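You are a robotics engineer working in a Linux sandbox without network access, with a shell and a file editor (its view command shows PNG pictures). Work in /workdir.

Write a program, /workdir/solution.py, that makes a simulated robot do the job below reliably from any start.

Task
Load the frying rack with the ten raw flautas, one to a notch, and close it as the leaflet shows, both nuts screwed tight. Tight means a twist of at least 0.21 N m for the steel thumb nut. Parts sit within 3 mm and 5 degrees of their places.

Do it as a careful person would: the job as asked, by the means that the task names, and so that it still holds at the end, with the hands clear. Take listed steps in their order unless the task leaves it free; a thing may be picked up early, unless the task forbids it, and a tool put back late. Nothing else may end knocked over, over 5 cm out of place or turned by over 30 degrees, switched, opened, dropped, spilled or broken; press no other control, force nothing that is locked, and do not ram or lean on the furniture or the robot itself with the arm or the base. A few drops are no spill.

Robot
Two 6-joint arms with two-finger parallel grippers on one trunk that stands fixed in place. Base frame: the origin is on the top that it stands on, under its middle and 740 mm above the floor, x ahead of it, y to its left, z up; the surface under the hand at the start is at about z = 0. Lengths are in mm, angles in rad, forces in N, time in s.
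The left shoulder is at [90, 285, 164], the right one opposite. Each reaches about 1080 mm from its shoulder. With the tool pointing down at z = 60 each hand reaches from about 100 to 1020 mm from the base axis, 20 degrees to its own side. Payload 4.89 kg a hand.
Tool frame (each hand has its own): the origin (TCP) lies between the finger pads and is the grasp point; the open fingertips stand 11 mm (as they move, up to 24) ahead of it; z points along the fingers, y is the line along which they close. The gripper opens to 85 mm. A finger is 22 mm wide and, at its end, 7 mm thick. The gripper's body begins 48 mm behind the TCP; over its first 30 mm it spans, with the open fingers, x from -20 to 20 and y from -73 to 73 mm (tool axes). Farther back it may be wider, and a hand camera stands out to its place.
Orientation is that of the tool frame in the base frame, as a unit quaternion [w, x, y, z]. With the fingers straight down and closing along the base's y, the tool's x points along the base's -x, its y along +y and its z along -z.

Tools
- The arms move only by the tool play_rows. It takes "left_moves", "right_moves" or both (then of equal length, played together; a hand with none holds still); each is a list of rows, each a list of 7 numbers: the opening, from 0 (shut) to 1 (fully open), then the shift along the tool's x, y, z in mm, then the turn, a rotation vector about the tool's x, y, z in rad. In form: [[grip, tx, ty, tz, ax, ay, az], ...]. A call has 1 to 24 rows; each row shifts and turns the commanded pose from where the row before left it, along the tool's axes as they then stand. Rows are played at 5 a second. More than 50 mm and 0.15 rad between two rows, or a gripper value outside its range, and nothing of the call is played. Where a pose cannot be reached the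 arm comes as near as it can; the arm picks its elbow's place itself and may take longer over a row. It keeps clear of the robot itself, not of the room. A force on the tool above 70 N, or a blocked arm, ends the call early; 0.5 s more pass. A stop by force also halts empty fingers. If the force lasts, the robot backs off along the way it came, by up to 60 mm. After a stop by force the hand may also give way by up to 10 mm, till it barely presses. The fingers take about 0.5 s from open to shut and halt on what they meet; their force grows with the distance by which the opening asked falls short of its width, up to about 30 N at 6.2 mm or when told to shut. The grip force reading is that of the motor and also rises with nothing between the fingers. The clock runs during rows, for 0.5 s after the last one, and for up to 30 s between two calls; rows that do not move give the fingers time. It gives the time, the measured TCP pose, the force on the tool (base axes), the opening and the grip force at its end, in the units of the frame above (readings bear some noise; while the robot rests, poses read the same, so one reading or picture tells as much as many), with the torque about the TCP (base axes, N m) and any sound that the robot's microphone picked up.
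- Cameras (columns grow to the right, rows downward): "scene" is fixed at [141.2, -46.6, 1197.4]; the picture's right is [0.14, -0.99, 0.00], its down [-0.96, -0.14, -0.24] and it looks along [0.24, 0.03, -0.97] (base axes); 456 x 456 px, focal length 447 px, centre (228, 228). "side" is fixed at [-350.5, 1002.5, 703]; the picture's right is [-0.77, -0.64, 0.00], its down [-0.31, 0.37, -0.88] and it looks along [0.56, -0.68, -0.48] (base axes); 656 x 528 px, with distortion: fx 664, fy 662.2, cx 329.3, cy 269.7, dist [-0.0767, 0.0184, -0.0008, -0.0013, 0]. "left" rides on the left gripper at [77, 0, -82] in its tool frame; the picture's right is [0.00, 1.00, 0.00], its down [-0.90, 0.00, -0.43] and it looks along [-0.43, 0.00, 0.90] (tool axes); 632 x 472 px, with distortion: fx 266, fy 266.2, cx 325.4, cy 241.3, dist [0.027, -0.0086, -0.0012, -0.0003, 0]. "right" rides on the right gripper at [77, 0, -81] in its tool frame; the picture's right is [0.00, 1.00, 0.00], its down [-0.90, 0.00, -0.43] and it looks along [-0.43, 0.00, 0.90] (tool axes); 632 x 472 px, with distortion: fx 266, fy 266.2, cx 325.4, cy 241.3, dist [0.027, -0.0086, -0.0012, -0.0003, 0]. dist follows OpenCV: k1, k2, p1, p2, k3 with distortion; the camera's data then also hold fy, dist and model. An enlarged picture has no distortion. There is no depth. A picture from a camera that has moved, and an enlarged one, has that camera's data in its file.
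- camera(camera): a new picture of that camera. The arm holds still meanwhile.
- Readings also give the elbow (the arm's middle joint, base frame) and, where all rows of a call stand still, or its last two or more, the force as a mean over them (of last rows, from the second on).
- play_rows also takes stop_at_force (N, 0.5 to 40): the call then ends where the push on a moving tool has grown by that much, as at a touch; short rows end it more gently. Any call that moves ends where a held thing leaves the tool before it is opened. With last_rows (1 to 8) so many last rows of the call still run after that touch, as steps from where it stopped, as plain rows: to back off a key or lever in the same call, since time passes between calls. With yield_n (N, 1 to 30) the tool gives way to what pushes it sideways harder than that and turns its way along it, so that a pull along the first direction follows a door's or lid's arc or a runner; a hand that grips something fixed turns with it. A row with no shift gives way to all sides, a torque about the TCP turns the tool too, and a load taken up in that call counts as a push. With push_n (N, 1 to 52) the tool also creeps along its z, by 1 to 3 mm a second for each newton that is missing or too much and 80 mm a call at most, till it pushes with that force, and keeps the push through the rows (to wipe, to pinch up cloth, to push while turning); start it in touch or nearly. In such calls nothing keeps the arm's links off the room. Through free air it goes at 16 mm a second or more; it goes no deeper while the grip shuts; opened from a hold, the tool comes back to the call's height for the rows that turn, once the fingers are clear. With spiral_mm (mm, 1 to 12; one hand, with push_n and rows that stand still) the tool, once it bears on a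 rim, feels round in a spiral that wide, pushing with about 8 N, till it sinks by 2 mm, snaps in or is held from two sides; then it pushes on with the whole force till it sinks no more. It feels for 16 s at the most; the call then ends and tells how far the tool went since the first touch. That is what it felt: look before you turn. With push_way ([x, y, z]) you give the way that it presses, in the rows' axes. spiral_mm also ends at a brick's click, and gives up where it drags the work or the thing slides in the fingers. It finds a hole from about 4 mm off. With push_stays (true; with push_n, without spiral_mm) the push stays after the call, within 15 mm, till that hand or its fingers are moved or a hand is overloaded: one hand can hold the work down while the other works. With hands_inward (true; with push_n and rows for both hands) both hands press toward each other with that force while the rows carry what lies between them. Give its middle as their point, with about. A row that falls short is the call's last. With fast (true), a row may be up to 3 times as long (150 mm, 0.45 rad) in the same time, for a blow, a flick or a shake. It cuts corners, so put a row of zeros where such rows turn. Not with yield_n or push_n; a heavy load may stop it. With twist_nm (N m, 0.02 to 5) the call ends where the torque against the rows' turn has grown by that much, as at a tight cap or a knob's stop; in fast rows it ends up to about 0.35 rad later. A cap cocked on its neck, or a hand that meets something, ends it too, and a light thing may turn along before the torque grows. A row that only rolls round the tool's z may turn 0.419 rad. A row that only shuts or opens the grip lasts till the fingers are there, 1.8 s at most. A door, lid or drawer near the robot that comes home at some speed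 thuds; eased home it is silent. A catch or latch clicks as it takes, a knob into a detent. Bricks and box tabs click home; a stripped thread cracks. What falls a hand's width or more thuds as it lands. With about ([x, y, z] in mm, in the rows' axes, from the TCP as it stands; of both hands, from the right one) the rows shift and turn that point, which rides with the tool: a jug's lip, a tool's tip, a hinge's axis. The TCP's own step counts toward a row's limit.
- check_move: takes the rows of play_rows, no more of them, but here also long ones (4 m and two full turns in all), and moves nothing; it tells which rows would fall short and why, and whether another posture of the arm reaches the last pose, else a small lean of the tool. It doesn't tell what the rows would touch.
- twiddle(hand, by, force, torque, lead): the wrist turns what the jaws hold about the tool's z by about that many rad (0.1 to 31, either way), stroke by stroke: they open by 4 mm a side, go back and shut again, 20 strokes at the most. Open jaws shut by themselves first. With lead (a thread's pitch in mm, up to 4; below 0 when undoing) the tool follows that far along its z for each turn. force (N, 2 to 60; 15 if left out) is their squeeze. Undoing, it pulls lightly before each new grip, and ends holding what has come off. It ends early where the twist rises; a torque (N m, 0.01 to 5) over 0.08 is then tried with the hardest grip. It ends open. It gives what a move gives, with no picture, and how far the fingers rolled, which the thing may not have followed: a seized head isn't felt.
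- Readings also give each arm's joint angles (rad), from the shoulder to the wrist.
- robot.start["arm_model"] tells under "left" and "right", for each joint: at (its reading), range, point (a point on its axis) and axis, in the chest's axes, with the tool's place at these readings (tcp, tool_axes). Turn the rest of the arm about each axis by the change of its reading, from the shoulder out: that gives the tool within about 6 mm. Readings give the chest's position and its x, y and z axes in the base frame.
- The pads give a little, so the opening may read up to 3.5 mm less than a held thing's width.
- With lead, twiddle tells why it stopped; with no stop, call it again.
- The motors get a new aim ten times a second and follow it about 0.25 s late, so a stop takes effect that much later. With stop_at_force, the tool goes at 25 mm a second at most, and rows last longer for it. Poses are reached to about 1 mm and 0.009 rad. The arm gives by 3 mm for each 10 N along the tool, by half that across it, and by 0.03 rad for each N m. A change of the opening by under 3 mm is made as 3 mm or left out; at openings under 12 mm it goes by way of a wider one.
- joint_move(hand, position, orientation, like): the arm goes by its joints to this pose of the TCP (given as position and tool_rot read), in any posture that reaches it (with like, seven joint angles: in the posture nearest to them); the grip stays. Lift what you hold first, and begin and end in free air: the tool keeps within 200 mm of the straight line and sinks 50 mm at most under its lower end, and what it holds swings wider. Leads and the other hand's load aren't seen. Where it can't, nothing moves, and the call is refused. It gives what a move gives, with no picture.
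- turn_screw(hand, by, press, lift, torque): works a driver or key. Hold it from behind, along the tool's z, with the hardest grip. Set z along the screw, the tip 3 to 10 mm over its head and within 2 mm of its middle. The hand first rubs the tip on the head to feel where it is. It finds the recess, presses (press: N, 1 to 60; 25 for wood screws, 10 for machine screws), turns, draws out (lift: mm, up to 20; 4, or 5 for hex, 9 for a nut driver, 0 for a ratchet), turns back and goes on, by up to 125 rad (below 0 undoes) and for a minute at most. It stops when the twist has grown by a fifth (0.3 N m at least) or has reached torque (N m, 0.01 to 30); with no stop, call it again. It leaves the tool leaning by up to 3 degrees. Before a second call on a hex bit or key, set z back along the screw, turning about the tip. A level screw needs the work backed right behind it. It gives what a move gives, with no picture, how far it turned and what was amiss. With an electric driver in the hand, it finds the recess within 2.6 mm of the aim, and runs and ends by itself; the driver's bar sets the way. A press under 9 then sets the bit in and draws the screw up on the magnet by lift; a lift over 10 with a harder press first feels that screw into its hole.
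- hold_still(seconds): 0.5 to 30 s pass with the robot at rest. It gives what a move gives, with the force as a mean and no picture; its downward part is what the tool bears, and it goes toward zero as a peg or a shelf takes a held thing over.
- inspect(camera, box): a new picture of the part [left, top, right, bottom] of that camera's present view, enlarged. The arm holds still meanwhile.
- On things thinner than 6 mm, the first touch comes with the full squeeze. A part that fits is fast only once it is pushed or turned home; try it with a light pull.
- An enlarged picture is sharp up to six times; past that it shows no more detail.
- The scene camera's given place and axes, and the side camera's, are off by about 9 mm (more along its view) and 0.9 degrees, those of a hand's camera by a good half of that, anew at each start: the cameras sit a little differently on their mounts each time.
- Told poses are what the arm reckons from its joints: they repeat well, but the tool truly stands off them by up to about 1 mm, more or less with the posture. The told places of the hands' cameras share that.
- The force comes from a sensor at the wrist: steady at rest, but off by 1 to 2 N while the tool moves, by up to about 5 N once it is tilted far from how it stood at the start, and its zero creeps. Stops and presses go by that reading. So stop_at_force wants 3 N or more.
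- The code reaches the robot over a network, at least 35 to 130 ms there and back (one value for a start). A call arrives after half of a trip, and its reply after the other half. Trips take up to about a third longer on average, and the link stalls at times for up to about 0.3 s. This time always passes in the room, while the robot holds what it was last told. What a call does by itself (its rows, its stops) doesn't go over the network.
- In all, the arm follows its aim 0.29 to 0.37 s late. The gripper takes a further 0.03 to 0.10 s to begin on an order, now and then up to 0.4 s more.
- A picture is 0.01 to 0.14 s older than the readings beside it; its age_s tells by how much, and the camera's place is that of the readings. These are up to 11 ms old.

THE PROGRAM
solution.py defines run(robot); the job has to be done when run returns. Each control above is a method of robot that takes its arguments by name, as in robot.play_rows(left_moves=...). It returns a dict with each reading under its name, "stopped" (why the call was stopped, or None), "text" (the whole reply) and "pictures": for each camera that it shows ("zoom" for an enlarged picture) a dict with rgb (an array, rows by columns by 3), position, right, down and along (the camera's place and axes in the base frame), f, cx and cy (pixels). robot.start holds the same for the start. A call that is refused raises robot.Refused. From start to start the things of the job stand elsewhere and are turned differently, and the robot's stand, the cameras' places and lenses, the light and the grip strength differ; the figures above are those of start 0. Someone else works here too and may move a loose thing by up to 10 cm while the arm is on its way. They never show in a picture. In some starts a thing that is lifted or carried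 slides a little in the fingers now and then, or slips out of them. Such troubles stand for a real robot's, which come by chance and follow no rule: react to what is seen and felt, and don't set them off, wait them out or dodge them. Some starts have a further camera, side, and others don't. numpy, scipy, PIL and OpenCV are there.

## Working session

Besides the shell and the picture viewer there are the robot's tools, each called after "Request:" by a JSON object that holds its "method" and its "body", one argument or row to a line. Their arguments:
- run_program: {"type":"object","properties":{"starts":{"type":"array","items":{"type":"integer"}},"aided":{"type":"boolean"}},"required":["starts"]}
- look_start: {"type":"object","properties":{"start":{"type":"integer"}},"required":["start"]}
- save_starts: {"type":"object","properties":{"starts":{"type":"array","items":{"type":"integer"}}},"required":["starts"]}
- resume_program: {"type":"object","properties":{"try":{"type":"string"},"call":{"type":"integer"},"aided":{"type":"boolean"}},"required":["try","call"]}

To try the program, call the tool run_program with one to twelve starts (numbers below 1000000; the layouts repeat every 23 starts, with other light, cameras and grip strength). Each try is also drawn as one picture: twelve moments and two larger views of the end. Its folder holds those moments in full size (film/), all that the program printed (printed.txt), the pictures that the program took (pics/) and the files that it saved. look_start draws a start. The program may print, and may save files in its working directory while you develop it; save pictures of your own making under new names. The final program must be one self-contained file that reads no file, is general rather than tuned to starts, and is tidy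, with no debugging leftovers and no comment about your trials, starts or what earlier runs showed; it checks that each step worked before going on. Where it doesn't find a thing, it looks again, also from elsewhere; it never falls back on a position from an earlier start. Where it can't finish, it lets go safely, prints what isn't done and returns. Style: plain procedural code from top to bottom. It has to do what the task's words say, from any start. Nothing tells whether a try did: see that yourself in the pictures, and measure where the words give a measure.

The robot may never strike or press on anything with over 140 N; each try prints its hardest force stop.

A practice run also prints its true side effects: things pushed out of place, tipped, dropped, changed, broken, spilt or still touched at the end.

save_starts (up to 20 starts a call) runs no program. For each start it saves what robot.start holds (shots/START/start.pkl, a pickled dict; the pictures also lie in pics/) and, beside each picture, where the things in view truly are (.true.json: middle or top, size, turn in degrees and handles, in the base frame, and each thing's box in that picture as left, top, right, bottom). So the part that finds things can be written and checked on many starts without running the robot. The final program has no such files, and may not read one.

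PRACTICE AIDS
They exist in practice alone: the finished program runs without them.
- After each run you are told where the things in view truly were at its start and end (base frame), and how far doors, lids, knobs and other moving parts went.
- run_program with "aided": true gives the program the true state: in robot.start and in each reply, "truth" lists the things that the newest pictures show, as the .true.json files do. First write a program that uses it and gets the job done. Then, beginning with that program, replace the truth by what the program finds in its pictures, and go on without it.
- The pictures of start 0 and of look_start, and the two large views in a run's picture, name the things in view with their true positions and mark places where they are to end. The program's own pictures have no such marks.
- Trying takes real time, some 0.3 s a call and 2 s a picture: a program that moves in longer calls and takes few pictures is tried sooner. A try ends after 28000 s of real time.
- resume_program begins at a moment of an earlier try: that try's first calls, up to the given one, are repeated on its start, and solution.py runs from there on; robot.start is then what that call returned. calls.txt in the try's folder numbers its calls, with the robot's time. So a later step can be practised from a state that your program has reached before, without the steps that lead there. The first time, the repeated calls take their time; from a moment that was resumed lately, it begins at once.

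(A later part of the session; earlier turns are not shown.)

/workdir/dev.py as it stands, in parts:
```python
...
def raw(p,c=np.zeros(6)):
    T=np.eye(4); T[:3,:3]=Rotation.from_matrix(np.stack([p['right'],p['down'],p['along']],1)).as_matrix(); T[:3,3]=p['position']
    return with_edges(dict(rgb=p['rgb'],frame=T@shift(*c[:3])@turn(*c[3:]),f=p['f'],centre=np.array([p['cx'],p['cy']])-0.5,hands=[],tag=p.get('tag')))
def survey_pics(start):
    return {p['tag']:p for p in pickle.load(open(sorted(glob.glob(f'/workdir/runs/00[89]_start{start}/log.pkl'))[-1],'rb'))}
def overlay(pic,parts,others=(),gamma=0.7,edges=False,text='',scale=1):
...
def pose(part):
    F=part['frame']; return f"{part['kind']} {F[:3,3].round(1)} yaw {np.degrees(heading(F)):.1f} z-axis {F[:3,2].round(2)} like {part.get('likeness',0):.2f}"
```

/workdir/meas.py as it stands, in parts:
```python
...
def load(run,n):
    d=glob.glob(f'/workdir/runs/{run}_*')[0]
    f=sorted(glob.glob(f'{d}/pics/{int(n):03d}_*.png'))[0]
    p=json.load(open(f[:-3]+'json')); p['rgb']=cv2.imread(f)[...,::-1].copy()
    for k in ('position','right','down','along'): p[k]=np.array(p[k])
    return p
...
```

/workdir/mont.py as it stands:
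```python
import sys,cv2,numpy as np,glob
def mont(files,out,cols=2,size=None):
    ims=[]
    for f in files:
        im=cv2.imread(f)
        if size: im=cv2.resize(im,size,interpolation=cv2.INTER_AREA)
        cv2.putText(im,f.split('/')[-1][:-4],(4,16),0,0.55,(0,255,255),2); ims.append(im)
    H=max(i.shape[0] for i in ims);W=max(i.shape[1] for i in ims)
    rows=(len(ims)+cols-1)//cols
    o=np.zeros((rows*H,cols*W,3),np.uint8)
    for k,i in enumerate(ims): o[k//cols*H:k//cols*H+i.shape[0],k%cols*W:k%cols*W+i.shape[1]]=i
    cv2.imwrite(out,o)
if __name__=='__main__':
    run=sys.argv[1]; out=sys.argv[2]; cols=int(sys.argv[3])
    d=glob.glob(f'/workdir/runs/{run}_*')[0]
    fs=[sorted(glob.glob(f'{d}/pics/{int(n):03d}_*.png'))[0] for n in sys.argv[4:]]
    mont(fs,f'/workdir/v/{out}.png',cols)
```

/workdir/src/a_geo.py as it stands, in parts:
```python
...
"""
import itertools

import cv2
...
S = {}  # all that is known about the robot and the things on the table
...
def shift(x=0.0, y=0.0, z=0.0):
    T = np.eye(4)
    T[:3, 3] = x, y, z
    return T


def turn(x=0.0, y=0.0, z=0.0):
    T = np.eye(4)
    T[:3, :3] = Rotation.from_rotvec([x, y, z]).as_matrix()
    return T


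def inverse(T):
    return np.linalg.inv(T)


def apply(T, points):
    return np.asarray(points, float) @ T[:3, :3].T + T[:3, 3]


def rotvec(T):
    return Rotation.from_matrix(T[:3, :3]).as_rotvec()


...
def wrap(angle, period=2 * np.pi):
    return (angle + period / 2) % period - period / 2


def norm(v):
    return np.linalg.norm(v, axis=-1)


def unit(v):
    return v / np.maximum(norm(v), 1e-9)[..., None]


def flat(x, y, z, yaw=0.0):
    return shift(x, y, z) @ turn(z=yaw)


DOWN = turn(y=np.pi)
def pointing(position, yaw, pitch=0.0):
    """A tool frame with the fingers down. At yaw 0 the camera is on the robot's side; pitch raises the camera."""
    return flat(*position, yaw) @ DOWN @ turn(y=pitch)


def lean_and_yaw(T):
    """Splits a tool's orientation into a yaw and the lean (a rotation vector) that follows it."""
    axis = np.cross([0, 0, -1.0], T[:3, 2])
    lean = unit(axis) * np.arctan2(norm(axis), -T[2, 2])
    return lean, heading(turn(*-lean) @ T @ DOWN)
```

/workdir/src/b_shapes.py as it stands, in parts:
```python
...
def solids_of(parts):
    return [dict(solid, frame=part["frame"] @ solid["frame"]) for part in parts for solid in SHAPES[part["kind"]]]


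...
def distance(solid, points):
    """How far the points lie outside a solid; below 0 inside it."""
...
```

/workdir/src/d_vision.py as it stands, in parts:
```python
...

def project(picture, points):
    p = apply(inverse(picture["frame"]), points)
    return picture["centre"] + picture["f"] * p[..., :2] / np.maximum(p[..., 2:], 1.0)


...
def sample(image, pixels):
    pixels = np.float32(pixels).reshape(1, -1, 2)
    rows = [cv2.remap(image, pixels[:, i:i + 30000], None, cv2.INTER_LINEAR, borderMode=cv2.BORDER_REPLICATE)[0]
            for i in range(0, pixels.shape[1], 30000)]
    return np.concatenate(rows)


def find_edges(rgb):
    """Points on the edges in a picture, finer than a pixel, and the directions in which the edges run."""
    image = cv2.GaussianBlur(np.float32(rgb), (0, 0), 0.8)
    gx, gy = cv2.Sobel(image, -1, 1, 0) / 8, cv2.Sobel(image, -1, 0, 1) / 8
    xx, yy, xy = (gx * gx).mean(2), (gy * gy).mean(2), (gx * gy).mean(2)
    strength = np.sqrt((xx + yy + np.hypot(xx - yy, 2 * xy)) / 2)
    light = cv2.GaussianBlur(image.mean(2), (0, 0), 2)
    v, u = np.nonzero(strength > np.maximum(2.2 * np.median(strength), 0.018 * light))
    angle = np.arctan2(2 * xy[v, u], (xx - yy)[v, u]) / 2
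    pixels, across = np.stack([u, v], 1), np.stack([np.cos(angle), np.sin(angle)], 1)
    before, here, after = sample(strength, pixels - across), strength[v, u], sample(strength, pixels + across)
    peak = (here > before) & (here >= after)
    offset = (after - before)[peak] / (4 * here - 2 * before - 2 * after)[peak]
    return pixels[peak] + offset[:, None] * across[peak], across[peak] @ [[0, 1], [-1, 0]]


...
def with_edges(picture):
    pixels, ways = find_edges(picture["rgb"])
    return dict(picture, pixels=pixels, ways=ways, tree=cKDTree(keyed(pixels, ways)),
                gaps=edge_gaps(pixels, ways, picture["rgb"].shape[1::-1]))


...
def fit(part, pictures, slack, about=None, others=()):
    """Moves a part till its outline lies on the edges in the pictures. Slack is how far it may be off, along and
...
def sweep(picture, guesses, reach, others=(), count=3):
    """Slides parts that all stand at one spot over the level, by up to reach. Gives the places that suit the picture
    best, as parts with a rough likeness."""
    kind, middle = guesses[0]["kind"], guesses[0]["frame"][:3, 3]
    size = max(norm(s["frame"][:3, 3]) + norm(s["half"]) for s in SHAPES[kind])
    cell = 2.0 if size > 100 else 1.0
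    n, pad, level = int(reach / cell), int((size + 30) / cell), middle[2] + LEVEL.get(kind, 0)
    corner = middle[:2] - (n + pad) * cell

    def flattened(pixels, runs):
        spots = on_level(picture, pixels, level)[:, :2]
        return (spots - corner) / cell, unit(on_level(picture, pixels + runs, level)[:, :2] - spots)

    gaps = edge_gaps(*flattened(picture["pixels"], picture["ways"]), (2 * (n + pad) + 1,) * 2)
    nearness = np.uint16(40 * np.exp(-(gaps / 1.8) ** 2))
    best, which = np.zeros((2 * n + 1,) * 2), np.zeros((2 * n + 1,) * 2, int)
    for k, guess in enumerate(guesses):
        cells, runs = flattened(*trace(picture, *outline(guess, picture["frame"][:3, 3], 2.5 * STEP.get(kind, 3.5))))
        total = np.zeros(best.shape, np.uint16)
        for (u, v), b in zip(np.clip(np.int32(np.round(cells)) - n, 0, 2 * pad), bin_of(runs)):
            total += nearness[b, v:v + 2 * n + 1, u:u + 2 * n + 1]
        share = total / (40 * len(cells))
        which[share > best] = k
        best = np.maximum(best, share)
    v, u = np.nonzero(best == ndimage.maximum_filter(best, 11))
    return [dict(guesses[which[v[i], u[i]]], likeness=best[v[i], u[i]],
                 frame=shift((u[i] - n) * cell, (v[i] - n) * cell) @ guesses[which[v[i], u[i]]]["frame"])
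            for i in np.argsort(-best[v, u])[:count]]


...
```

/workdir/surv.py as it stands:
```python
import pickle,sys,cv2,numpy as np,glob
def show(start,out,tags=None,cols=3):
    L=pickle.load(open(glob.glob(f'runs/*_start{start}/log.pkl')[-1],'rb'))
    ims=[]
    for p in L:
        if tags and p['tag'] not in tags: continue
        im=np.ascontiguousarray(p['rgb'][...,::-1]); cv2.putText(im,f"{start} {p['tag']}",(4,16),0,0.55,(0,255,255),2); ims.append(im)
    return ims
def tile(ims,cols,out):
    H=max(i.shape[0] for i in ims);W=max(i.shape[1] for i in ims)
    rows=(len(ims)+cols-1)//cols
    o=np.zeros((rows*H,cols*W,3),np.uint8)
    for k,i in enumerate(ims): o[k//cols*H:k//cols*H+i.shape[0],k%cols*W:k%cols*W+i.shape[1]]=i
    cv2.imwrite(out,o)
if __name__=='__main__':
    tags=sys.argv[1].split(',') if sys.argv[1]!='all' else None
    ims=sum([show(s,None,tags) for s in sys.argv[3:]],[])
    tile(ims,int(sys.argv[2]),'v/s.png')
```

View /workdir/v/s.png

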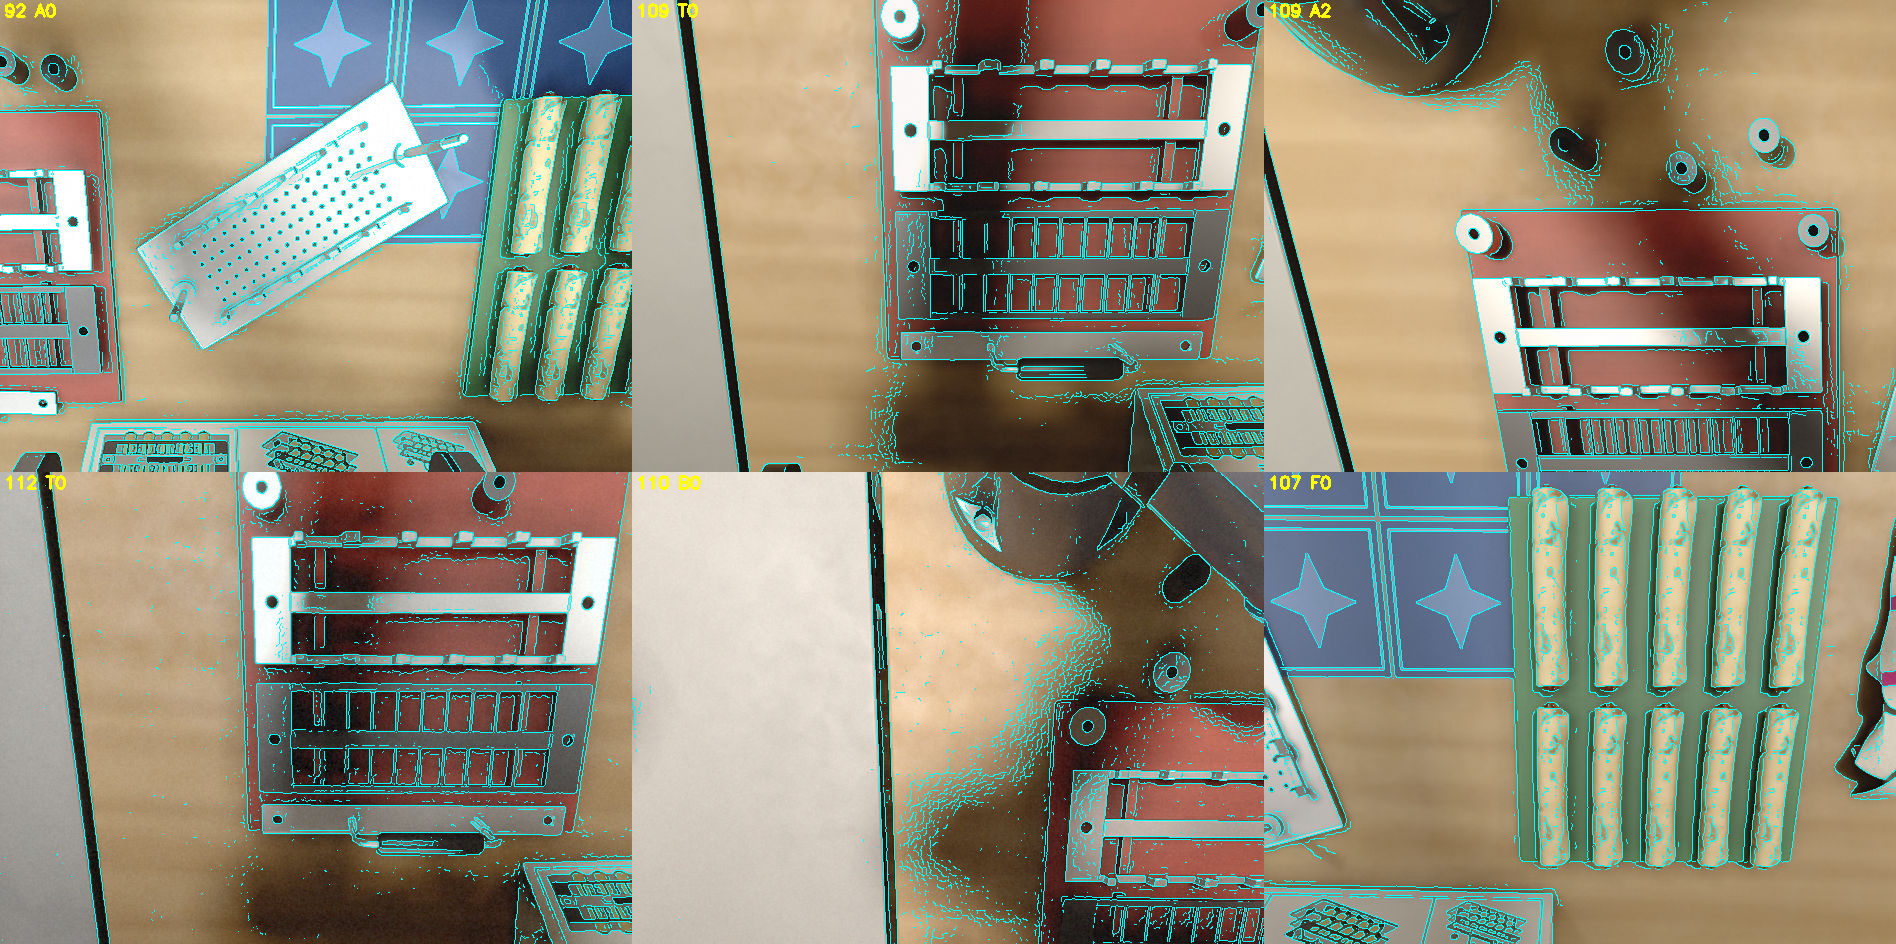

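```bash
cd /workdir; python - <<'E'
s=open('src/d_vision.py').read()
s=s.replace("""    peak = (here > before) & (here >= after)
""","""    beside = np.minimum(sample(strength, pixels - 3 * across), sample(strength, pixels + 3 * across))
    peak = (here > before) & (here >= after) & (here - beside > 1.6 * noise) & (here > 1.6 * beside)
""").replace("""    v, u = np.nonzero(strength > np.maximum(2.2 * np.median(strength), 0.018 * light))
""","""    noise = np.percentile(strength[(light > 5) & (light < 245)], 35)
    v, u = np.nonzero(strength > np.maximum(2.3 * noise, 0.012 * light))
""")
open('src/d_vision.py','w').write(s)
E
cat > /tmp/t2.py <<'E'
exec(open('/workdir/dev.py').read())
ims=[]
for s in range(92,115):
    L=survey_pics(s); p=raw(L['A0']); t0=time.time()
    c=sweep(p,[dict(kind='base',frame=flat(340,20,0,a)) for a in np.radians(np.arange(0,180,2))],200)
    t1=time.time()
    r=fit(c[0],[p],[3,3,5,.01,.01,.02]); t2=time.time()
    print(s,[round(k['likeness'],2) for k in c],pose(r),round(t1-t0,2),round(t2-t1,2))
    if s in (92,104,106): ims.append(overlay(p,[r],text=str(s)))
    p=raw(L['T0']); rs=[]
    for kind,z in (('tier',20),('grid',20),('handle',8)):
        t0=time.time()
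        c=sweep(p,[dict(kind=kind,frame=flat(400,-330,z,a)) for a in np.radians(np.arange(0,180,1.5))],170)
        r=fit(c[0],[p],[3,3,5,.01,.01,.02]); rs.append(r)
        print('     ',[round(k['likeness'],2) for k in c],pose(r),round(time.time()-t0,2))
    if s in (92,109,112): ims.append(overlay(p,rs,text=str(s)))
    if s>97 and s not in (104,106,109,112): continue
tile(ims,3,'v/s.png')
E
python /tmp/t2.py | awk 'NR<=24 || /^1[01][469]/ || NR>80'
```

```text
92 [np.float64(0.79), np.float64(0.64), np.float64(0.61)] base [322.3 -13.    9.8] yaw 121.8 z-axis [-0.  0.  1.] like 0.90 0.89 0.08
      [np.float64(0.82), np.float64(0.8), np.float64(0.72)] tier [ 316.6 -339.1   26.5] yaw 90.3 z-axis [ 0.01 -0.    1.  ] like 0.75 0.62
      [np.float64(0.85), np.float64(0.78), np.float64(0.75)] grid [ 421.9 -339.1   26.5] yaw 90.3 z-axis [-0.   -0.02  1.  ] like 0.83 1.14
      [np.float64(0.78), np.float64(0.71), np.float64(0.71)] handle [ 502.5 -393.5   13.5] yaw 88.2 z-axis [-0.   -0.01  1.  ] like 0.75 0.23
93 [np.float64(0.85), np.float64(0.74), np.float64(0.73)] base [319.   -5.7  -3. ] yaw 5.8 z-axis [0. 0. 1.] like 0.90 0.89 0.08
      [np.float64(0.89), np.float64(0.88), np.float64(0.74)] tier [ 412.9 -342.5   15. ] yaw 90.0 z-axis [0.01 0.   1.  ] like 0.82 0.61
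      [np.float64(0.9), np.float64(0.78), np.float64(0.77)] grid [ 412.9 -342.8   15. ] yaw 90.0 z-axis [ 0.01 -0.01  1.  ] like 0.84 1.09
      [np.float64(0.81), np.float64(0.69), np.float64(0.69)] handle [ 486.  -342.1    1.8] yaw 89.9 z-axis [-0.01  0.01  1.  ] like 0.78 0.22
94 [np.float64(0.8), np.float64(0.7), np.float64(0.68)] base [381.7  84.5  -0.2] yaw 94.7 z-axis [0.01 0.02 1.  ] like 0.88 0.83 0.08
      [np.float64(0.89), np.float64(0.87), np.float64(0.75)] tier [ 308.2 -243.8   16.1] yaw 90.2 z-axis [ 0.01 -0.    1.  ] like 0.77 0.59
      [np.float64(0.88), np.float64(0.77), np.float64(0.76)] grid [ 413.6 -242.9   15.8] yaw 90.3 z-axis [0.   0.01 1.  ] like 0.83 1.08
      [np.float64(0.79), np.float64(0.72), np.float64(0.61)] handle [ 486.7 -243.1    3.1] yaw 90.3 z-axis [-0.01 -0.01  1.  ] like 0.70 0.22
95 [np.float64(0.76), np.float64(0.7), np.float64(0.69)] base [359.9  86.4  10.4] yaw 84.4 z-axis [ 0.01 -0.    1.  ] like 0.84 0.85 0.08
      [np.float64(0.85), np.float64(0.85), np.float64(0.73)] tier [ 312.9 -238.1   27. ] yaw 90.9 z-axis [ 0.01 -0.    1.  ] like 0.79 0.61
      [np.float64(0.88), np.float64(0.79), np.float64(0.77)] grid [ 418.2 -236.    27.1] yaw 90.9 z-axis [-0.  0.  1.] like 0.84 1.12
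      [np.float64(0.75), np.float64(0.69), np.float64(0.68)] handle [ 491.2 -235.1   14.7] yaw 91.0 z-axis [ 0.   -0.01  1.  ] like 0.66 0.22
96 [np.float64(0.79), np.float64(0.63), np.float64(0.24)] base [315.5 106.1   3.9] yaw 34.8 z-axis [0.   0.01 1.  ] like 0.84 0.85 0.08
      [np.float64(0.89), np.float64(0.87), np.float64(0.75)] tier [ 314.6 -245.7   21.3] yaw 90.5 z-axis [ 0.01 -0.    1.  ] like 0.78 0.61
      [np.float64(0.89), np.float64(0.78), np.float64(0.77)] grid [ 420.  -244.4   21.7] yaw 90.5 z-axis [-0.01  0.01  1.  ] like 0.82 1.11
      [np.float64(0.76), np.float64(0.71), np.float64(0.61)] handle [ 493.2 -244.2    9.5] yaw 90.7 z-axis [-0. -0.  1.] like 0.70 0.23
97 [np.float64(0.79), np.float64(0.73), np.float64(0.71)] base [389.   60.   -1.2] yaw 92.4 z-axis [0.   0.01 1.  ] like 0.86 0.88 0.08
      [np.float64(0.9), np.float64(0.89), np.float64(0.76)] tier [ 426.7 -248.8   15.8] yaw 89.5 z-axis [ 0. -0.  1.] like 0.87 0.62
      [np.float64(0.89), np.float64(0.79), np.float64(0.79)] grid [ 426.7 -248.6   15.9] yaw 89.5 z-axis [0. 0. 1.] like 0.84 1.14
      [np.float64(0.81), np.float64(0.68), np.float64(0.67)] handle [ 499.8 -249.4    3. ] yaw 89.5 z-axis [ 0.   -0.01  1.  ] like 0.73 0.22
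104 [np.float64(0.79), np.float64(0.67), np.float64(0.65)] base [331.5 133.1  -3.5] yaw 160.9 z-axis [ 0.   -0.01  1.  ] like 0.85 0.9 0.09
106 [np.float64(0.78), np.float64(0.75), np.float64(0.74)] base [353.2 147.1   1.9] yaw 4.3 z-axis [0.   0.01 1.  ] like 0.72 0.88 0.08
109 [np.float64(0.84), np.float64(0.75), np.float64(0.65)] base [319.7  36.2   1.9] yaw 165.2 z-axis [-0.02 -0.    1.  ] like 0.86 0.93 0.09
112 [np.float64(0.8), np.float64(0.71), np.float64(0.7)] base [310.6 138.9   3.9] yaw 3.4 z-axis [-0.01 -0.01  1.  ] like 0.80 0.85 0.08
      [np.float64(0.88), np.float64(0.88), np.float64(0.76)] tier [ 320.7 -243.6   22.1] yaw 89.9 z-axis [ 0.01 -0.    1.  ] like 0.81 0.62
      [np.float64(0.9), np.float64(0.78), np.float64(0.76)] grid [ 426.  -243.6   22.5] yaw 89.9 z-axis [-0.01 -0.    1.  ] like 0.82 1.1
      [np.float64(0.8), np.float64(0.74), np.float64(0.67)] handle [ 498.7 -243.9   12. ] yaw 89.8 z-axis [-0.01 -0.    1.  ] like 0.65 0.23
113 [np.float64(0.8), np.float64(0.69), np.float64(0.69)] base [346.9  18.2   0.5] yaw 17.1 z-axis [0.02 0.   1.  ] like 0.86 0.85 0.08
      [np.float64(0.93), np.float64(0.88), np.float64(0.77)] tier [ 419.4 -349.1   19.3] yaw 89.6 z-axis [0. 0. 1.] like 0.83 0.6
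      [np.float64(0.92), np.float64(0.79), np.float64(0.78)] grid [ 419.4 -349.5   19.1] yaw 89.6 z-axis [ 0.   -0.01  1.  ] like 0.83 1.13
      [np.float64(0.75), np.float64(0.71), np.float64(0.69)] handle [ 492.4 -349.8    6.4] yaw 89.6 z-axis [-0.01  0.    1.  ] like 0.76 0.23
114 [np.float64(0.79), np.float64(0.7), np.float64(0.66)] base [334.8  84.5   6.6] yaw 115.8 z-axis [0.   0.01 1.  ] like 0.89 0.85 0.08
      [np.float64(0.93), np.float64(0.92), np.float64(0.8)] tier [ 418.3 -244.3   23. ] yaw 90.0 z-axis [-0.   -0.01  1.  ] like 0.88 0.6
      [np.float64(0.94), np.float64(0.8), np.float64(0.8)] grid [ 418.3 -244.1   23.1] yaw 90.0 z-axis [ 0. -0.  1.] like 0.85 1.09
      [np.float64(0.79), np.float64(0.7), np.float64(0.7)] handle [ 491.6 -244.3    9.5] yaw 90.2 z-axis [-0.01 -0.01  1.  ] like 0.73 0.22
```

View /workdir/v/s.png

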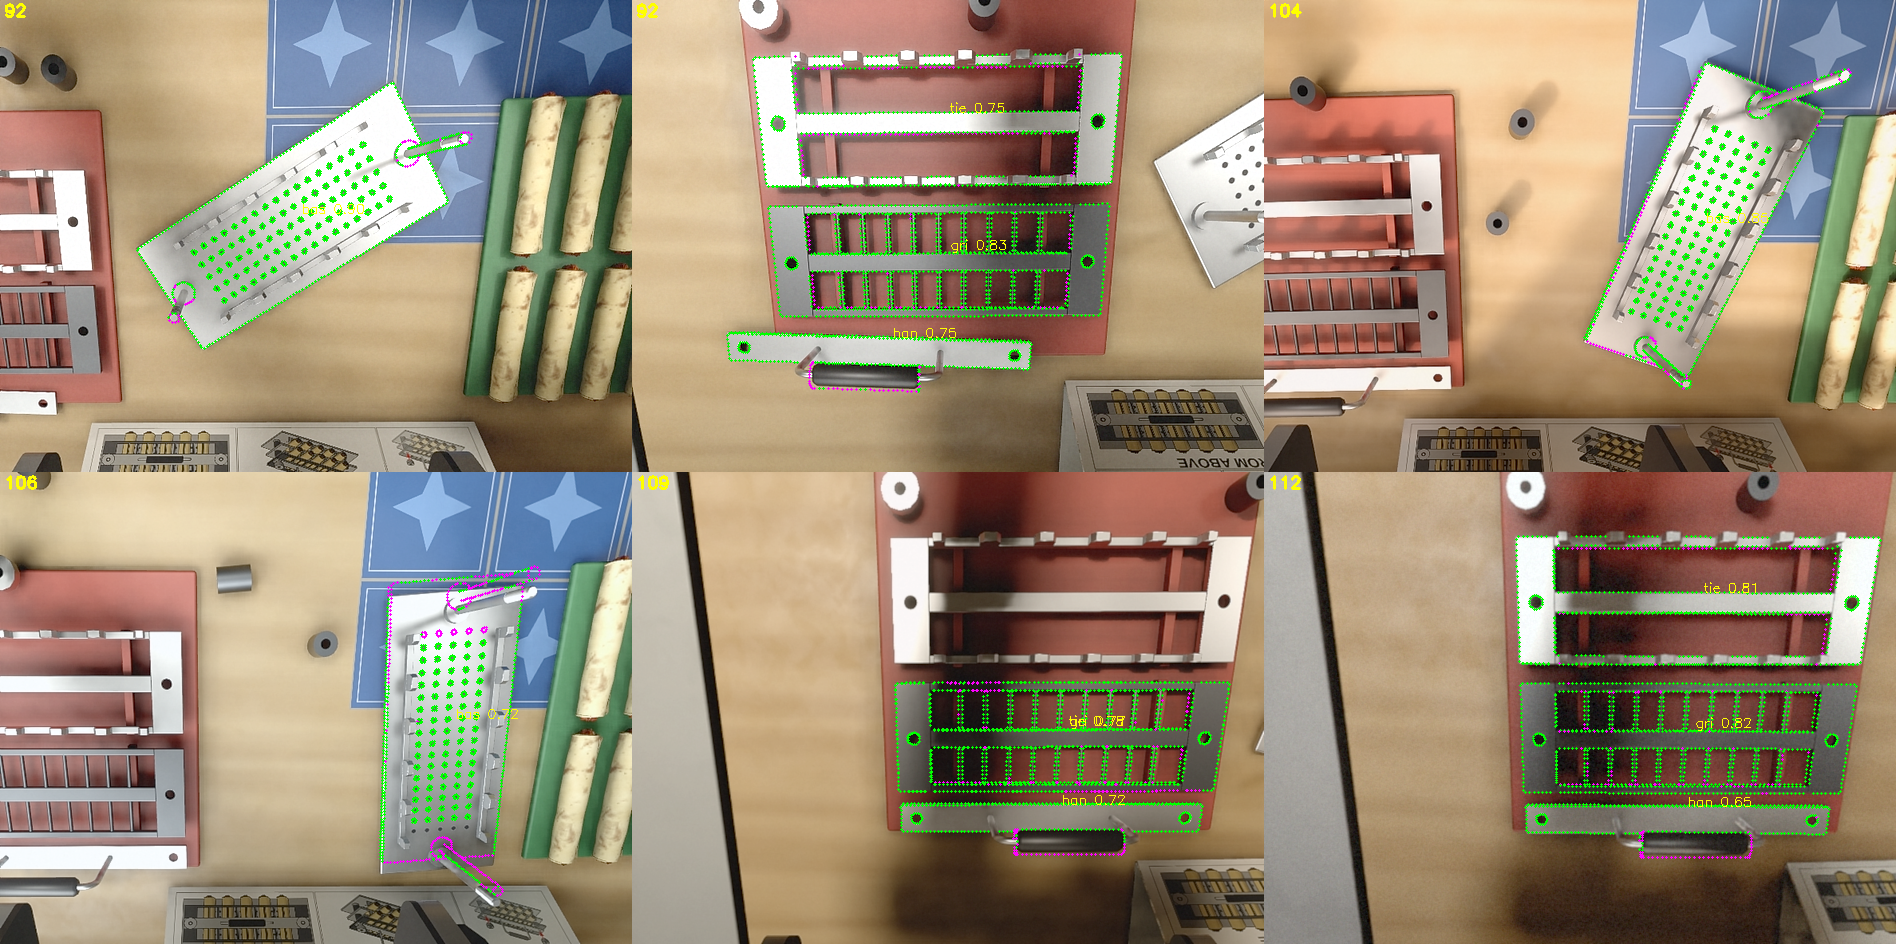

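```bash
cd /workdir; cat > /tmp/t3.py <<'E'
exec(open('/workdir/dev.py').read())
for i in range(0,26,3):
    s=pickle.load(open(f'shots/{i}/start.pkl','rb'))
    for h in ('left','right'):
        w,x,y,z=s[h+'_tool_rot']; T=shift(*s[h+'_position'])@turn(*Rotation.from_quat([x,y,z,w]).as_rotvec())
        p=s['pictures'][h]; C=np.eye(4); C[:3,:3]=np.stack([p['right'],p['down'],p['along']],1); C[:3,3]=p['position']
        D=inverse(shift(77,0,-82)@turn(y=-0.444)@turn(z=np.pi/2))@inverse(T)@C
        print(i,h,D[:3,3],(rotvec(D)*1000).round(1),p['f'],p['cx'],p['cy'],p['rgb'].shape,np.array(s['arm_model'][h]['point'][0])+s['chest position'],list(s['pictures']))
print([k for k in s], s['pictures']['left'].keys())
E
python /tmp/t3.py; python mont.py 004 m 3 $(ls runs/004_start0/pics | head -0) 2>/dev/null; ls runs/004_start0/pics | grep png | tr '\n' ' '
```

```text
0 left [-0.5  -0.13  0.05] [-0.9 -0.7 -0.6] 266.0 325.4 241.3 (472, 632, 3) [ 60.  420.  164.1] ['scene', 'right', 'left', 'side']
0 right [-0.3   1.39  0.49] [-0.1 -0.1 -0.9] 266.0 325.4 241.3 (472, 632, 3) [  60.  -420.   164.1] ['scene', 'right', 'left', 'side']
3 left [-0.1   0.07  0.64] [-2.4 -0.3  1.3] 266.0 325.4 241.3 (472, 632, 3) [ 60.  420.1 164.1] ['scene', 'right', 'left', 'side']
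3 right [ 0.3  -0.94  0.11] [-1.9 -1.7  1.1] 266.0 325.4 241.3 (472, 632, 3) [  60.  -419.9  164.1] ['scene', 'right', 'left', 'side']
6 left [ 0.3  -0.21  0.45] [-1.8  0.1  1.2] 266.0 325.4 241.3 (472, 632, 3) [ 59.8 420.1 163.9] ['scene', 'right', 'left', 'side']
6 right [-1.15  0.26 -0.16] [-1.1 -0.4  1. ] 266.0 325.4 241.3 (472, 632, 3) [  59.8 -419.9  163.9] ['scene', 'right', 'left', 'side']
9 left [-0.04 -0.61  0.44] [ 0.1 -2.5 -0.3] 266.0 325.4 241.3 (472, 632, 3) [ 59.9 420.  164.1] ['scene', 'right', 'left', 'side']
9 right [-0.28  1.07  0.  ] [ 2.1 -2.6  0.3] 266.0 325.4 241.3 (472, 632, 3) [  59.9 -420.   164.1] ['scene', 'right', 'left', 'side']
12 left [ 0.09 -0.07  0.47] [-2.3  2.1  1.3] 266.0 325.4 241.3 (472, 632, 3) [ 60.1 420.  164.2] ['scene', 'right', 'left', 'side']
12 right [ 0.1  -0.45 -0.37] [-2.9  1.4  0.2] 266.0 325.4 241.3 (472, 632, 3) [  60.1 -420.   164.2] ['scene', 'right', 'left', 'side']
15 left [ 0.25 -0.49  0.1 ] [-1.9  1.5  0.5] 266.0 325.4 241.3 (472, 632, 3) [ 60.  420.1 163.9] ['scene', 'right', 'left', 'side']
15 right [-0.9  -0.13  0.05] [-2.5  2.1  0. ] 266.0 325.4 241.3 (472, 632, 3) [  60.  -419.9  163.9] ['scene', 'right', 'left', 'side']
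18 left [0.4  0.09 0.43] [-0.8 -0.9 -0.3] 266.0 325.4 241.3 (472, 632, 3) [ 60.1 420.  164.1] ['scene', 'right', 'left', 'side']
18 right [-0.76 -1.   -0.76] [-1.1 -0.1 -1.3] 266.0 325.4 241.3 (472, 632, 3) [  60.1 -420.   164.1] ['scene', 'right', 'left', 'side']
21 left [0.51 0.14 0.4 ] [-0.7 -0.7  0.8] 266.0 325.4 241.3 (472, 632, 3) [ 59.9 420.  163.9] ['scene', 'right', 'left', 'side']
21 right [ 0.44 -0.82 -0.23] [-1.4  0.1  0.3] 266.0 325.4 241.3 (472, 632, 3) [  59.9 -420.   163.9] ['scene', 'right', 'left', 'side']
24 left [-0.66 -0.57  0.35] [-0.5  0.6 -1.3] 266.0 325.4 241.3 (472, 632, 3) [ 60. 420. 164.] ['scene', 'right', 'left', 'side']
24 right [0.25 1.39 0.49] [ 0.9 -0.  -1.1] 266.0 325.4 241.3 (472, 632, 3) [  60. -420.  164.] ['scene', 'right', 'left', 'side']
['stopped', 'text', 't', 'left_position', 'left_tool_rot', 'left_force', 'left_wrist_torque', 'left_width', 'left_grip_force', 'left_joint angles', 'left_elbow', 'right_position', 'right_tool_rot', 'right_force', 'right_wrist_torque', 'right_width', 'right_grip_force', 'right_joint angles', 'right_elbow', 'chest position', 'chest axes', 'pictures', 'arm_model'] dict_keys(['position', 'right', 'down', 'along', 'f', 'cx', 'cy', 'fy', 'dist', 'model', 'age_s', 'rgb'])
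000_left.png 000_right.png 000_scene.png 000_side.png 002_right.png 003_zoom.png 004_zoom.png 005_zoom.png 007_right.png 008_zoom.png 009_zoom.png 010_zoom.png 011_zoom.png 012_zoom.png 013_zoom.png 014_zoom.png 018_right.png 019_zoom.png 020_zoom.png 021_zoom.png 022_zoom.png 023_zoom.png 024_zoom.png 027_right.png 028_zoom.png 029_zoom.png 030_zoom.png 031_zoom.png 032_zoom.png 033_zoom.png 035_right.png 036_zoom.png 037_zoom.png 038_zoom.png 039_zoom.png 040_zoom.png 044_right.png 045_zoom.png 046_zoom.png 047_zoom.png 048_zoom.png 050_left.png 051_zoom.png 052_zoom.png 054_left.png 055_zoom.png 
```

View /workdir/start0/pics/000_side.png

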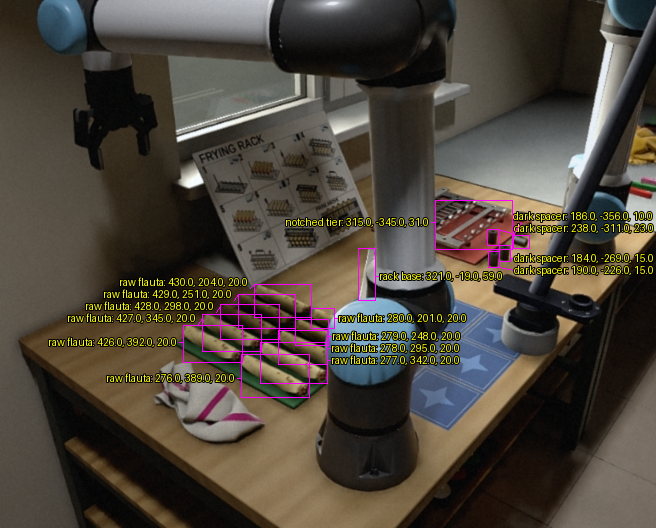

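```bash
cd /workdir; cat > src/c_arms.py <<'E'
# ---------------------------------------------------------------- the arms
SIDE = {"right": 1.0, "left": -1.0}
FULL_OPENING = 85.0
WRIST_TO_TCP, WRIST_OUT, WRIST_SIDE = 242.0, 100.0, 133.5
CAMERA = shift(77, 0, -82) @ turn(y=-0.444) @ turn(z=np.pi / 2)  # as told, in the tool's frame
TABLE = box(-500, 1500, -1500, 1500, -100, 0)
BACK_WALL = dict(box(0, 400, -1500, 1500, -300, 900), frame=shift(515) @ turn(y=0.47) @ shift(200, 0, 300))
CAMERA_POLE = box(-200, 55, -110, 110, 0, 1200)


def call(name, **arguments):
    reply = getattr(S["robot"], name)(**arguments)
    if "left_position" in reply:
        S["reading"] = reply
    return reply


def reading(hand, name):
    return np.array(S["reading"][hand + "_" + name], float)


def tool(hand):
    return shift(*reading(hand, "position")) @ turn(*Rotation.from_quat(np.roll(reading(hand, "tool_rot"), -1)).as_rotvec())


def posture(hand, T):
    """The arm's swing and the wrist's roll at a tool frame, and the wrist's joints; None where it can't get there."""
    mirror, shoulder = np.array([1, SIDE[hand], 1]), S["shoulder"][hand]
    along, across = T[:3, 2] * mirror, T[:3, 1] * mirror * SIDE[hand]
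    wrist = (T[:3, 3] - shoulder) * mirror - WRIST_TO_TCP * along
    if norm(wrist[:2]) < WRIST_SIDE + 25:
        return None
    swing = np.arctan2(wrist[1], wrist[0]) - np.arcsin(WRIST_SIDE / norm(wrist[:2]))
    side = np.array([-np.sin(swing), np.cos(swing), 0])
    axis = unit(np.cross(along, side))
    zero = unit(side - along * (side @ along))
    roll = np.arctan2(np.cross(zero, across) @ along, zero @ across)
    joints = np.array([wrist, wrist - WRIST_OUT * axis, wrist - WRIST_OUT * axis - WRIST_SIDE * side])
    if abs(roll) > 2.95 or not 145 < norm(joints[2]) < 800:
        return None
    return swing, roll, shoulder + joints * mirror


def fingertip(width):
    return np.interp(width, [20, 26, 38, 60, 85], [24, 23.4, 22, 18.5, 11])


def fingers(width):
    """The gripper as far as its camera sees it, in the tool's frame."""
    tip, y = fingertip(width), width / 2
    steps = [(11, y, y + 7, tip - 7, tip), (11, y, y + 13.5, tip - 28, tip - 7), (11, y, y + 19, tip - 37, tip - 28),
             (20, 7, y + 30, tip - 48, tip - 37), (20, 7, y / 2 + 46, -40, tip - 48), (20, 7, y / 4 + 62, -75, -40)]
    return [box(-x, x, s * y0, s * y1, z0, z1) for x, y0, y1, z0, z1 in steps for s in (-1, 1)]


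def skin(solids, step):
    """Points all over the surface of solids."""
    points = []
    for solid in solids:
        half = solid["half"]
        p = np.stack(np.meshgrid(*[np.linspace(-h, h, int(2 * h / step) + 2) for h in half]), -1).reshape(-1, 3)
        p = p[(abs(p) > half - 0.01).any(1)]
        if solid["round"]:
            p[:, :2] = unit(p[:, :2]) * abs(p[:, :2]).max(1)[:, None]
        points.append(apply(solid["frame"], p))
    return np.concatenate(points)


@functools.lru_cache(None)
def hand_skin(width):
    body = [box(-30, 30, -40, 40, -95, -48), rod(np.eye(4), 42, -200, -95), box(62, 102, -22, 22, -112, -77),
            box(30, 80, -16, 16, -126, -100)]
    return np.concatenate([skin(fingers(width)[:6], 4), skin(fingers(width)[6:], 6.5), skin(body, 11)])


def gap(points, solids):
    """The least distance between points and solids, up to 60."""
    middle = points.mean(0)
    size = norm(points - middle).max()
    near = [solid for solid in solids if distance(solid, middle) < size + 60]
    return min([distance(solid, points).min() for solid in near] + [60.0])


def clearance(hand, T, width, obstacles):
    """How far the hand and the wrist keep from obstacles at a tool frame; below 0 if they hit or can't get there."""
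    arm = posture(hand, T)
    if arm is None:
        return -99.0
    wrist = min(distance(solid, arm[2]).min() for solid in obstacles) - 62
    return min(gap(apply(T, hand_skin(round(width))), obstacles), wrist)


def path(hand, start, end, step=45.0):
    """Tool frames along a straight way that bends round the arm's own foot and keeps the wrist from winding up."""
    (lean0, yaw0), (lean1, yaw1) = lean_and_yaw(start), lean_and_yaw(end)
    arms = posture(hand, start), posture(hand, end)
    about = SIDE[hand] * (arms[1][0] - arms[0][0] - arms[1][1] + arms[0][1]) if all(arms) else 0.0
    yaw1 = yaw0 + about + wrap(yaw1 - yaw0 - about)
    a, b = start[:3, 3] - S["shoulder"][hand], end[:3, 3] - S["shoulder"][hand]
    bend = max(norm(a[:2]), norm(b[:2])) * abs(np.arctan2(a[1], a[0]) - np.arctan2(b[1], b[0]))
    n = int(np.ceil(max(np.hypot(norm(b - a), 0.6 * bend) / step,
                        (abs(yaw1 - yaw0) + norm(lean1 - lean0)) / (step / 310), 1)))
    frames = []
    for share in np.arange(1, n + 1) / n:
        p = a + share * (b - a)
        p[:2] *= max(1.0, min(norm(a[:2]), norm(b[:2])) / norm(p[:2]))
        frames.append(shift(*S["shoulder"][hand] + p) @ turn(*lean0 + share * (lean1 - lean0))
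                      @ turn(z=yaw0 + share * (yaw1 - yaw0)) @ DOWN)
    return frames


def route(hand, stations, start=None, step=45.0):
    stations = [tool(hand) if start is None else start] + list(stations)
    return [frame for a, b in zip(stations, stations[1:]) for frame in path(hand, a, b, step)]


def rows_for(hand, frames):
    steps = [inverse(a) @ b for a, b in zip([tool(hand)] + frames, frames)]
    return [[S["opening"][hand] / FULL_OPENING, *map(float, step[:3, 3]), *map(float, rotvec(step))] for step in steps]


def play(hand, frames, rest=1, **options):
    """Moves a hand through frames, one to a row. Gives why it was stopped, or None."""
    rows = rows_for(hand, frames + frames[-1:] * rest)
    for first in range(0, len(rows), 24):
        stopped = call("play_rows", **{hand + "_moves": rows[first:first + 24]}, **options)["stopped"]
        if stopped:
            return stopped
    return None


def reachable(hand, stations):
    """Whether the arm gets through these tool frames without coming too near the robot itself."""
    frames = route(hand, stations, step=150.0)
    frames = frames[(len(frames) - 1) % (len(frames) // 25 + 1)::len(frames) // 25 + 1]
    reply = call("check_move", **{hand + "_moves": rows_for(hand, frames)})
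    return not any("fall short" in key for key in reply)


def set_opening(hand, width):
    """Opens or shuts the fingers, and gives their width then."""
    S["opening"][hand] = float(width)
    call("play_rows", **{hand + "_moves": [[width / FULL_OPENING, 0, 0, 0, 0, 0, 0]] * 2})
    return float(reading(hand, "width"))
E
python - <<'E'
s=open('/workdir/src/a_geo.py').read()
s=s.replace("import itertools\n","import functools\nimport itertools\n")
open('/workdir/src/a_geo.py','w').write(s)
s=open('/workdir/src/d_vision.py').read()
s=s.replace("ndimage.maximum_filter(best, 11)","ndimage.maximum_filter(best, int(11 / cell))")
s=s.replace('''def project(picture, points):''','''def camera_frame(hand, T):
    return T @ CAMERA @ S["mount"][hand]


def shoot(hand, centre, width):
    """An enlarged picture, about so wide, round a point."""
    x, y, z = apply(inverse(camera_frame(hand, tool(hand))), centre)
    lens = S["robot"].start["pictures"][hand]
    size, z = np.array(lens["rgb"].shape[1::-1]), max(z, 40.0)
    half = size * np.clip(width * lens["f"] / z / size[0], 1 / 6, 1) / 2
    middle = np.clip(np.array([x, y]) * lens["f"] / z + [lens["cx"], lens["cy"]], half, size - half)
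    zoom = call("inspect", camera=hand, box=[int(round(v)) for v in (*middle - half, *middle + half)])["pictures"]["zoom"]
    axes = Rotation.from_matrix(np.column_stack([zoom["right"], zoom["down"], zoom["along"]]))
    T = shift(*reading(hand, "position")) @ turn(*axes.as_rotvec()) @ turn(*-rotvec(CAMERA))
    hands = [dict(solid, frame=T @ solid["frame"], half=solid["half"] + 1) for solid in fingers(reading(hand, "width"))]
    return with_edges(dict(rgb=zoom["rgb"], tool=T, frame=camera_frame(hand, T), f=zoom["f"], hands=hands,
                           centre=np.array([zoom["cx"], zoom["cy"]]) - 0.5))


def project(picture, points):''')
open('/workdir/src/d_vision.py','w').write(s)
E
cat > build.py <<'E'
"""build.py [main]  -> solution.py; with a main file also the dev hooks"""
import glob,sys
parts=[open(f).read().strip('\n') for f in sorted(glob.glob('/workdir/src/[a-y]_*.py'))]
for extra in sys.argv[1:]: parts.append(open(extra).read().strip('\n'))
open('/workdir/solution.py','w').write('\n\n\n'.join(parts)+'\n')
print(sum(p.count('\n')+3 for p in parts),'lines')
E
cat > /tmp/m1.py <<'E'
import pickle
LOG=[]
def keep(tag,hand,p):
    LOG.append(dict({k:p[k] for k in ('rgb','tool','frame','f','centre','hands')},tag=tag,hand=hand,quat=tool(hand),joints=reading(hand,'joint angles')))
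    return p
def viewing(hand, target, away, yaw, tilt=(0.0,0.0), off=(0.0,0.0)):
    """camera looks at target; tilt = lean of the line of sight (tool axes), off = where in the picture"""
    T = pointing([0,0,0], yaw, 0.25) @ turn(tilt[0], tilt[1])
    C = camera_frame(hand, T)
    ray = C[:3,:3] @ unit(np.array([off[0], off[1]-0.2, 1.0]))
    return shift(*np.array(target) - away*ray - C[:3,3]) @ T
def go(hand,T):
    st=play(hand, route(hand,[T]), rest=2)
    e=inverse(T)@tool(hand)
    if st or norm(e[:3,3])>3: print('MISS',hand,T[:3,3].round(),e[:3,3].round(1),st)
def run(robot):
    S.update(robot=robot, reading=robot.start, opening={h:85.0 for h in SIDE}, mount={h:np.eye(4) for h in SIDE})
    S["shoulder"] = {h: np.array(robot.start["arm_model"][h]["point"][0]) + robot.start["chest position"] for h in SIDE}
    go("left", pointing([430, 480, 330], 0))
    go("right", viewing("right",[340,20,0],460,0))
    p=keep('find','right',shoot("right",[340,20,0],660))
    c=sweep(p,[dict(kind='base',frame=flat(340,20,0,a)) for a in np.radians(np.arange(0,180,2))],200,count=6)
    r=max((fit(k,[p],[3,3,5,.01,.01,.02]) for k in c),key=lambda k:k['likeness'])
    mid=r['frame'][:3,3]*[1,1,0]+[0,0,8]
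    for hand in ('right','left'):
        s=SIDE[hand]
        for away,yaw,tilt,off in ((330,0,(0,0),(0,0)),(260,1.5,(0,0),(0,0.1)),(330,1.5,(0.35,0),(-0.4,0)),(260,0,(0,-0.35),(0,0.2)),(330,-1.4,(-0.35,0),(0.4,0)),(260,-1.4,(0,0),(0,-0.1)),(240,0,(0,0.25),(0,0))):
            T=viewing(hand,mid,away,s*(yaw+0.3),tilt,off)
            print(hand,T[:3,3].round(),round(clearance(hand,T,85,[TABLE,BACK_WALL,CAMERA_POLE]+solids_of([r]))))
            go(hand,T); keep('cal',hand,shoot(hand,mid,400))
        if hand=='right':
            go(hand,viewing(hand,[300,-80,0],480,0))
            for t in ([200,80,0],[200,-110,0],[400,-110,0],[160,-290,0],[180,-470,0]): keep('S1',hand,shoot(hand,t,380))
            go(hand,viewing(hand,[400,-330,0],430,0))
            keep('T',hand,shoot(hand,[400,-330,0],560))
            go(hand,viewing(hand,[300,-480,0],450,-0.6))
            keep('S2',hand,shoot(hand,[200,-480,0],420)); keep('S2',hand,shoot(hand,[200,-280,0],420))
            go(hand,pointing([430,-480,330],0))
        else:
            go(hand,viewing(hand,[360,330,0],450,0))
            keep('F',hand,shoot(hand,[360,300,0],640))
    pickle.dump((r,LOG),open('log.pkl','wb'))
E
python build.py /tmp/m1.py
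```

```text
630 lines
```

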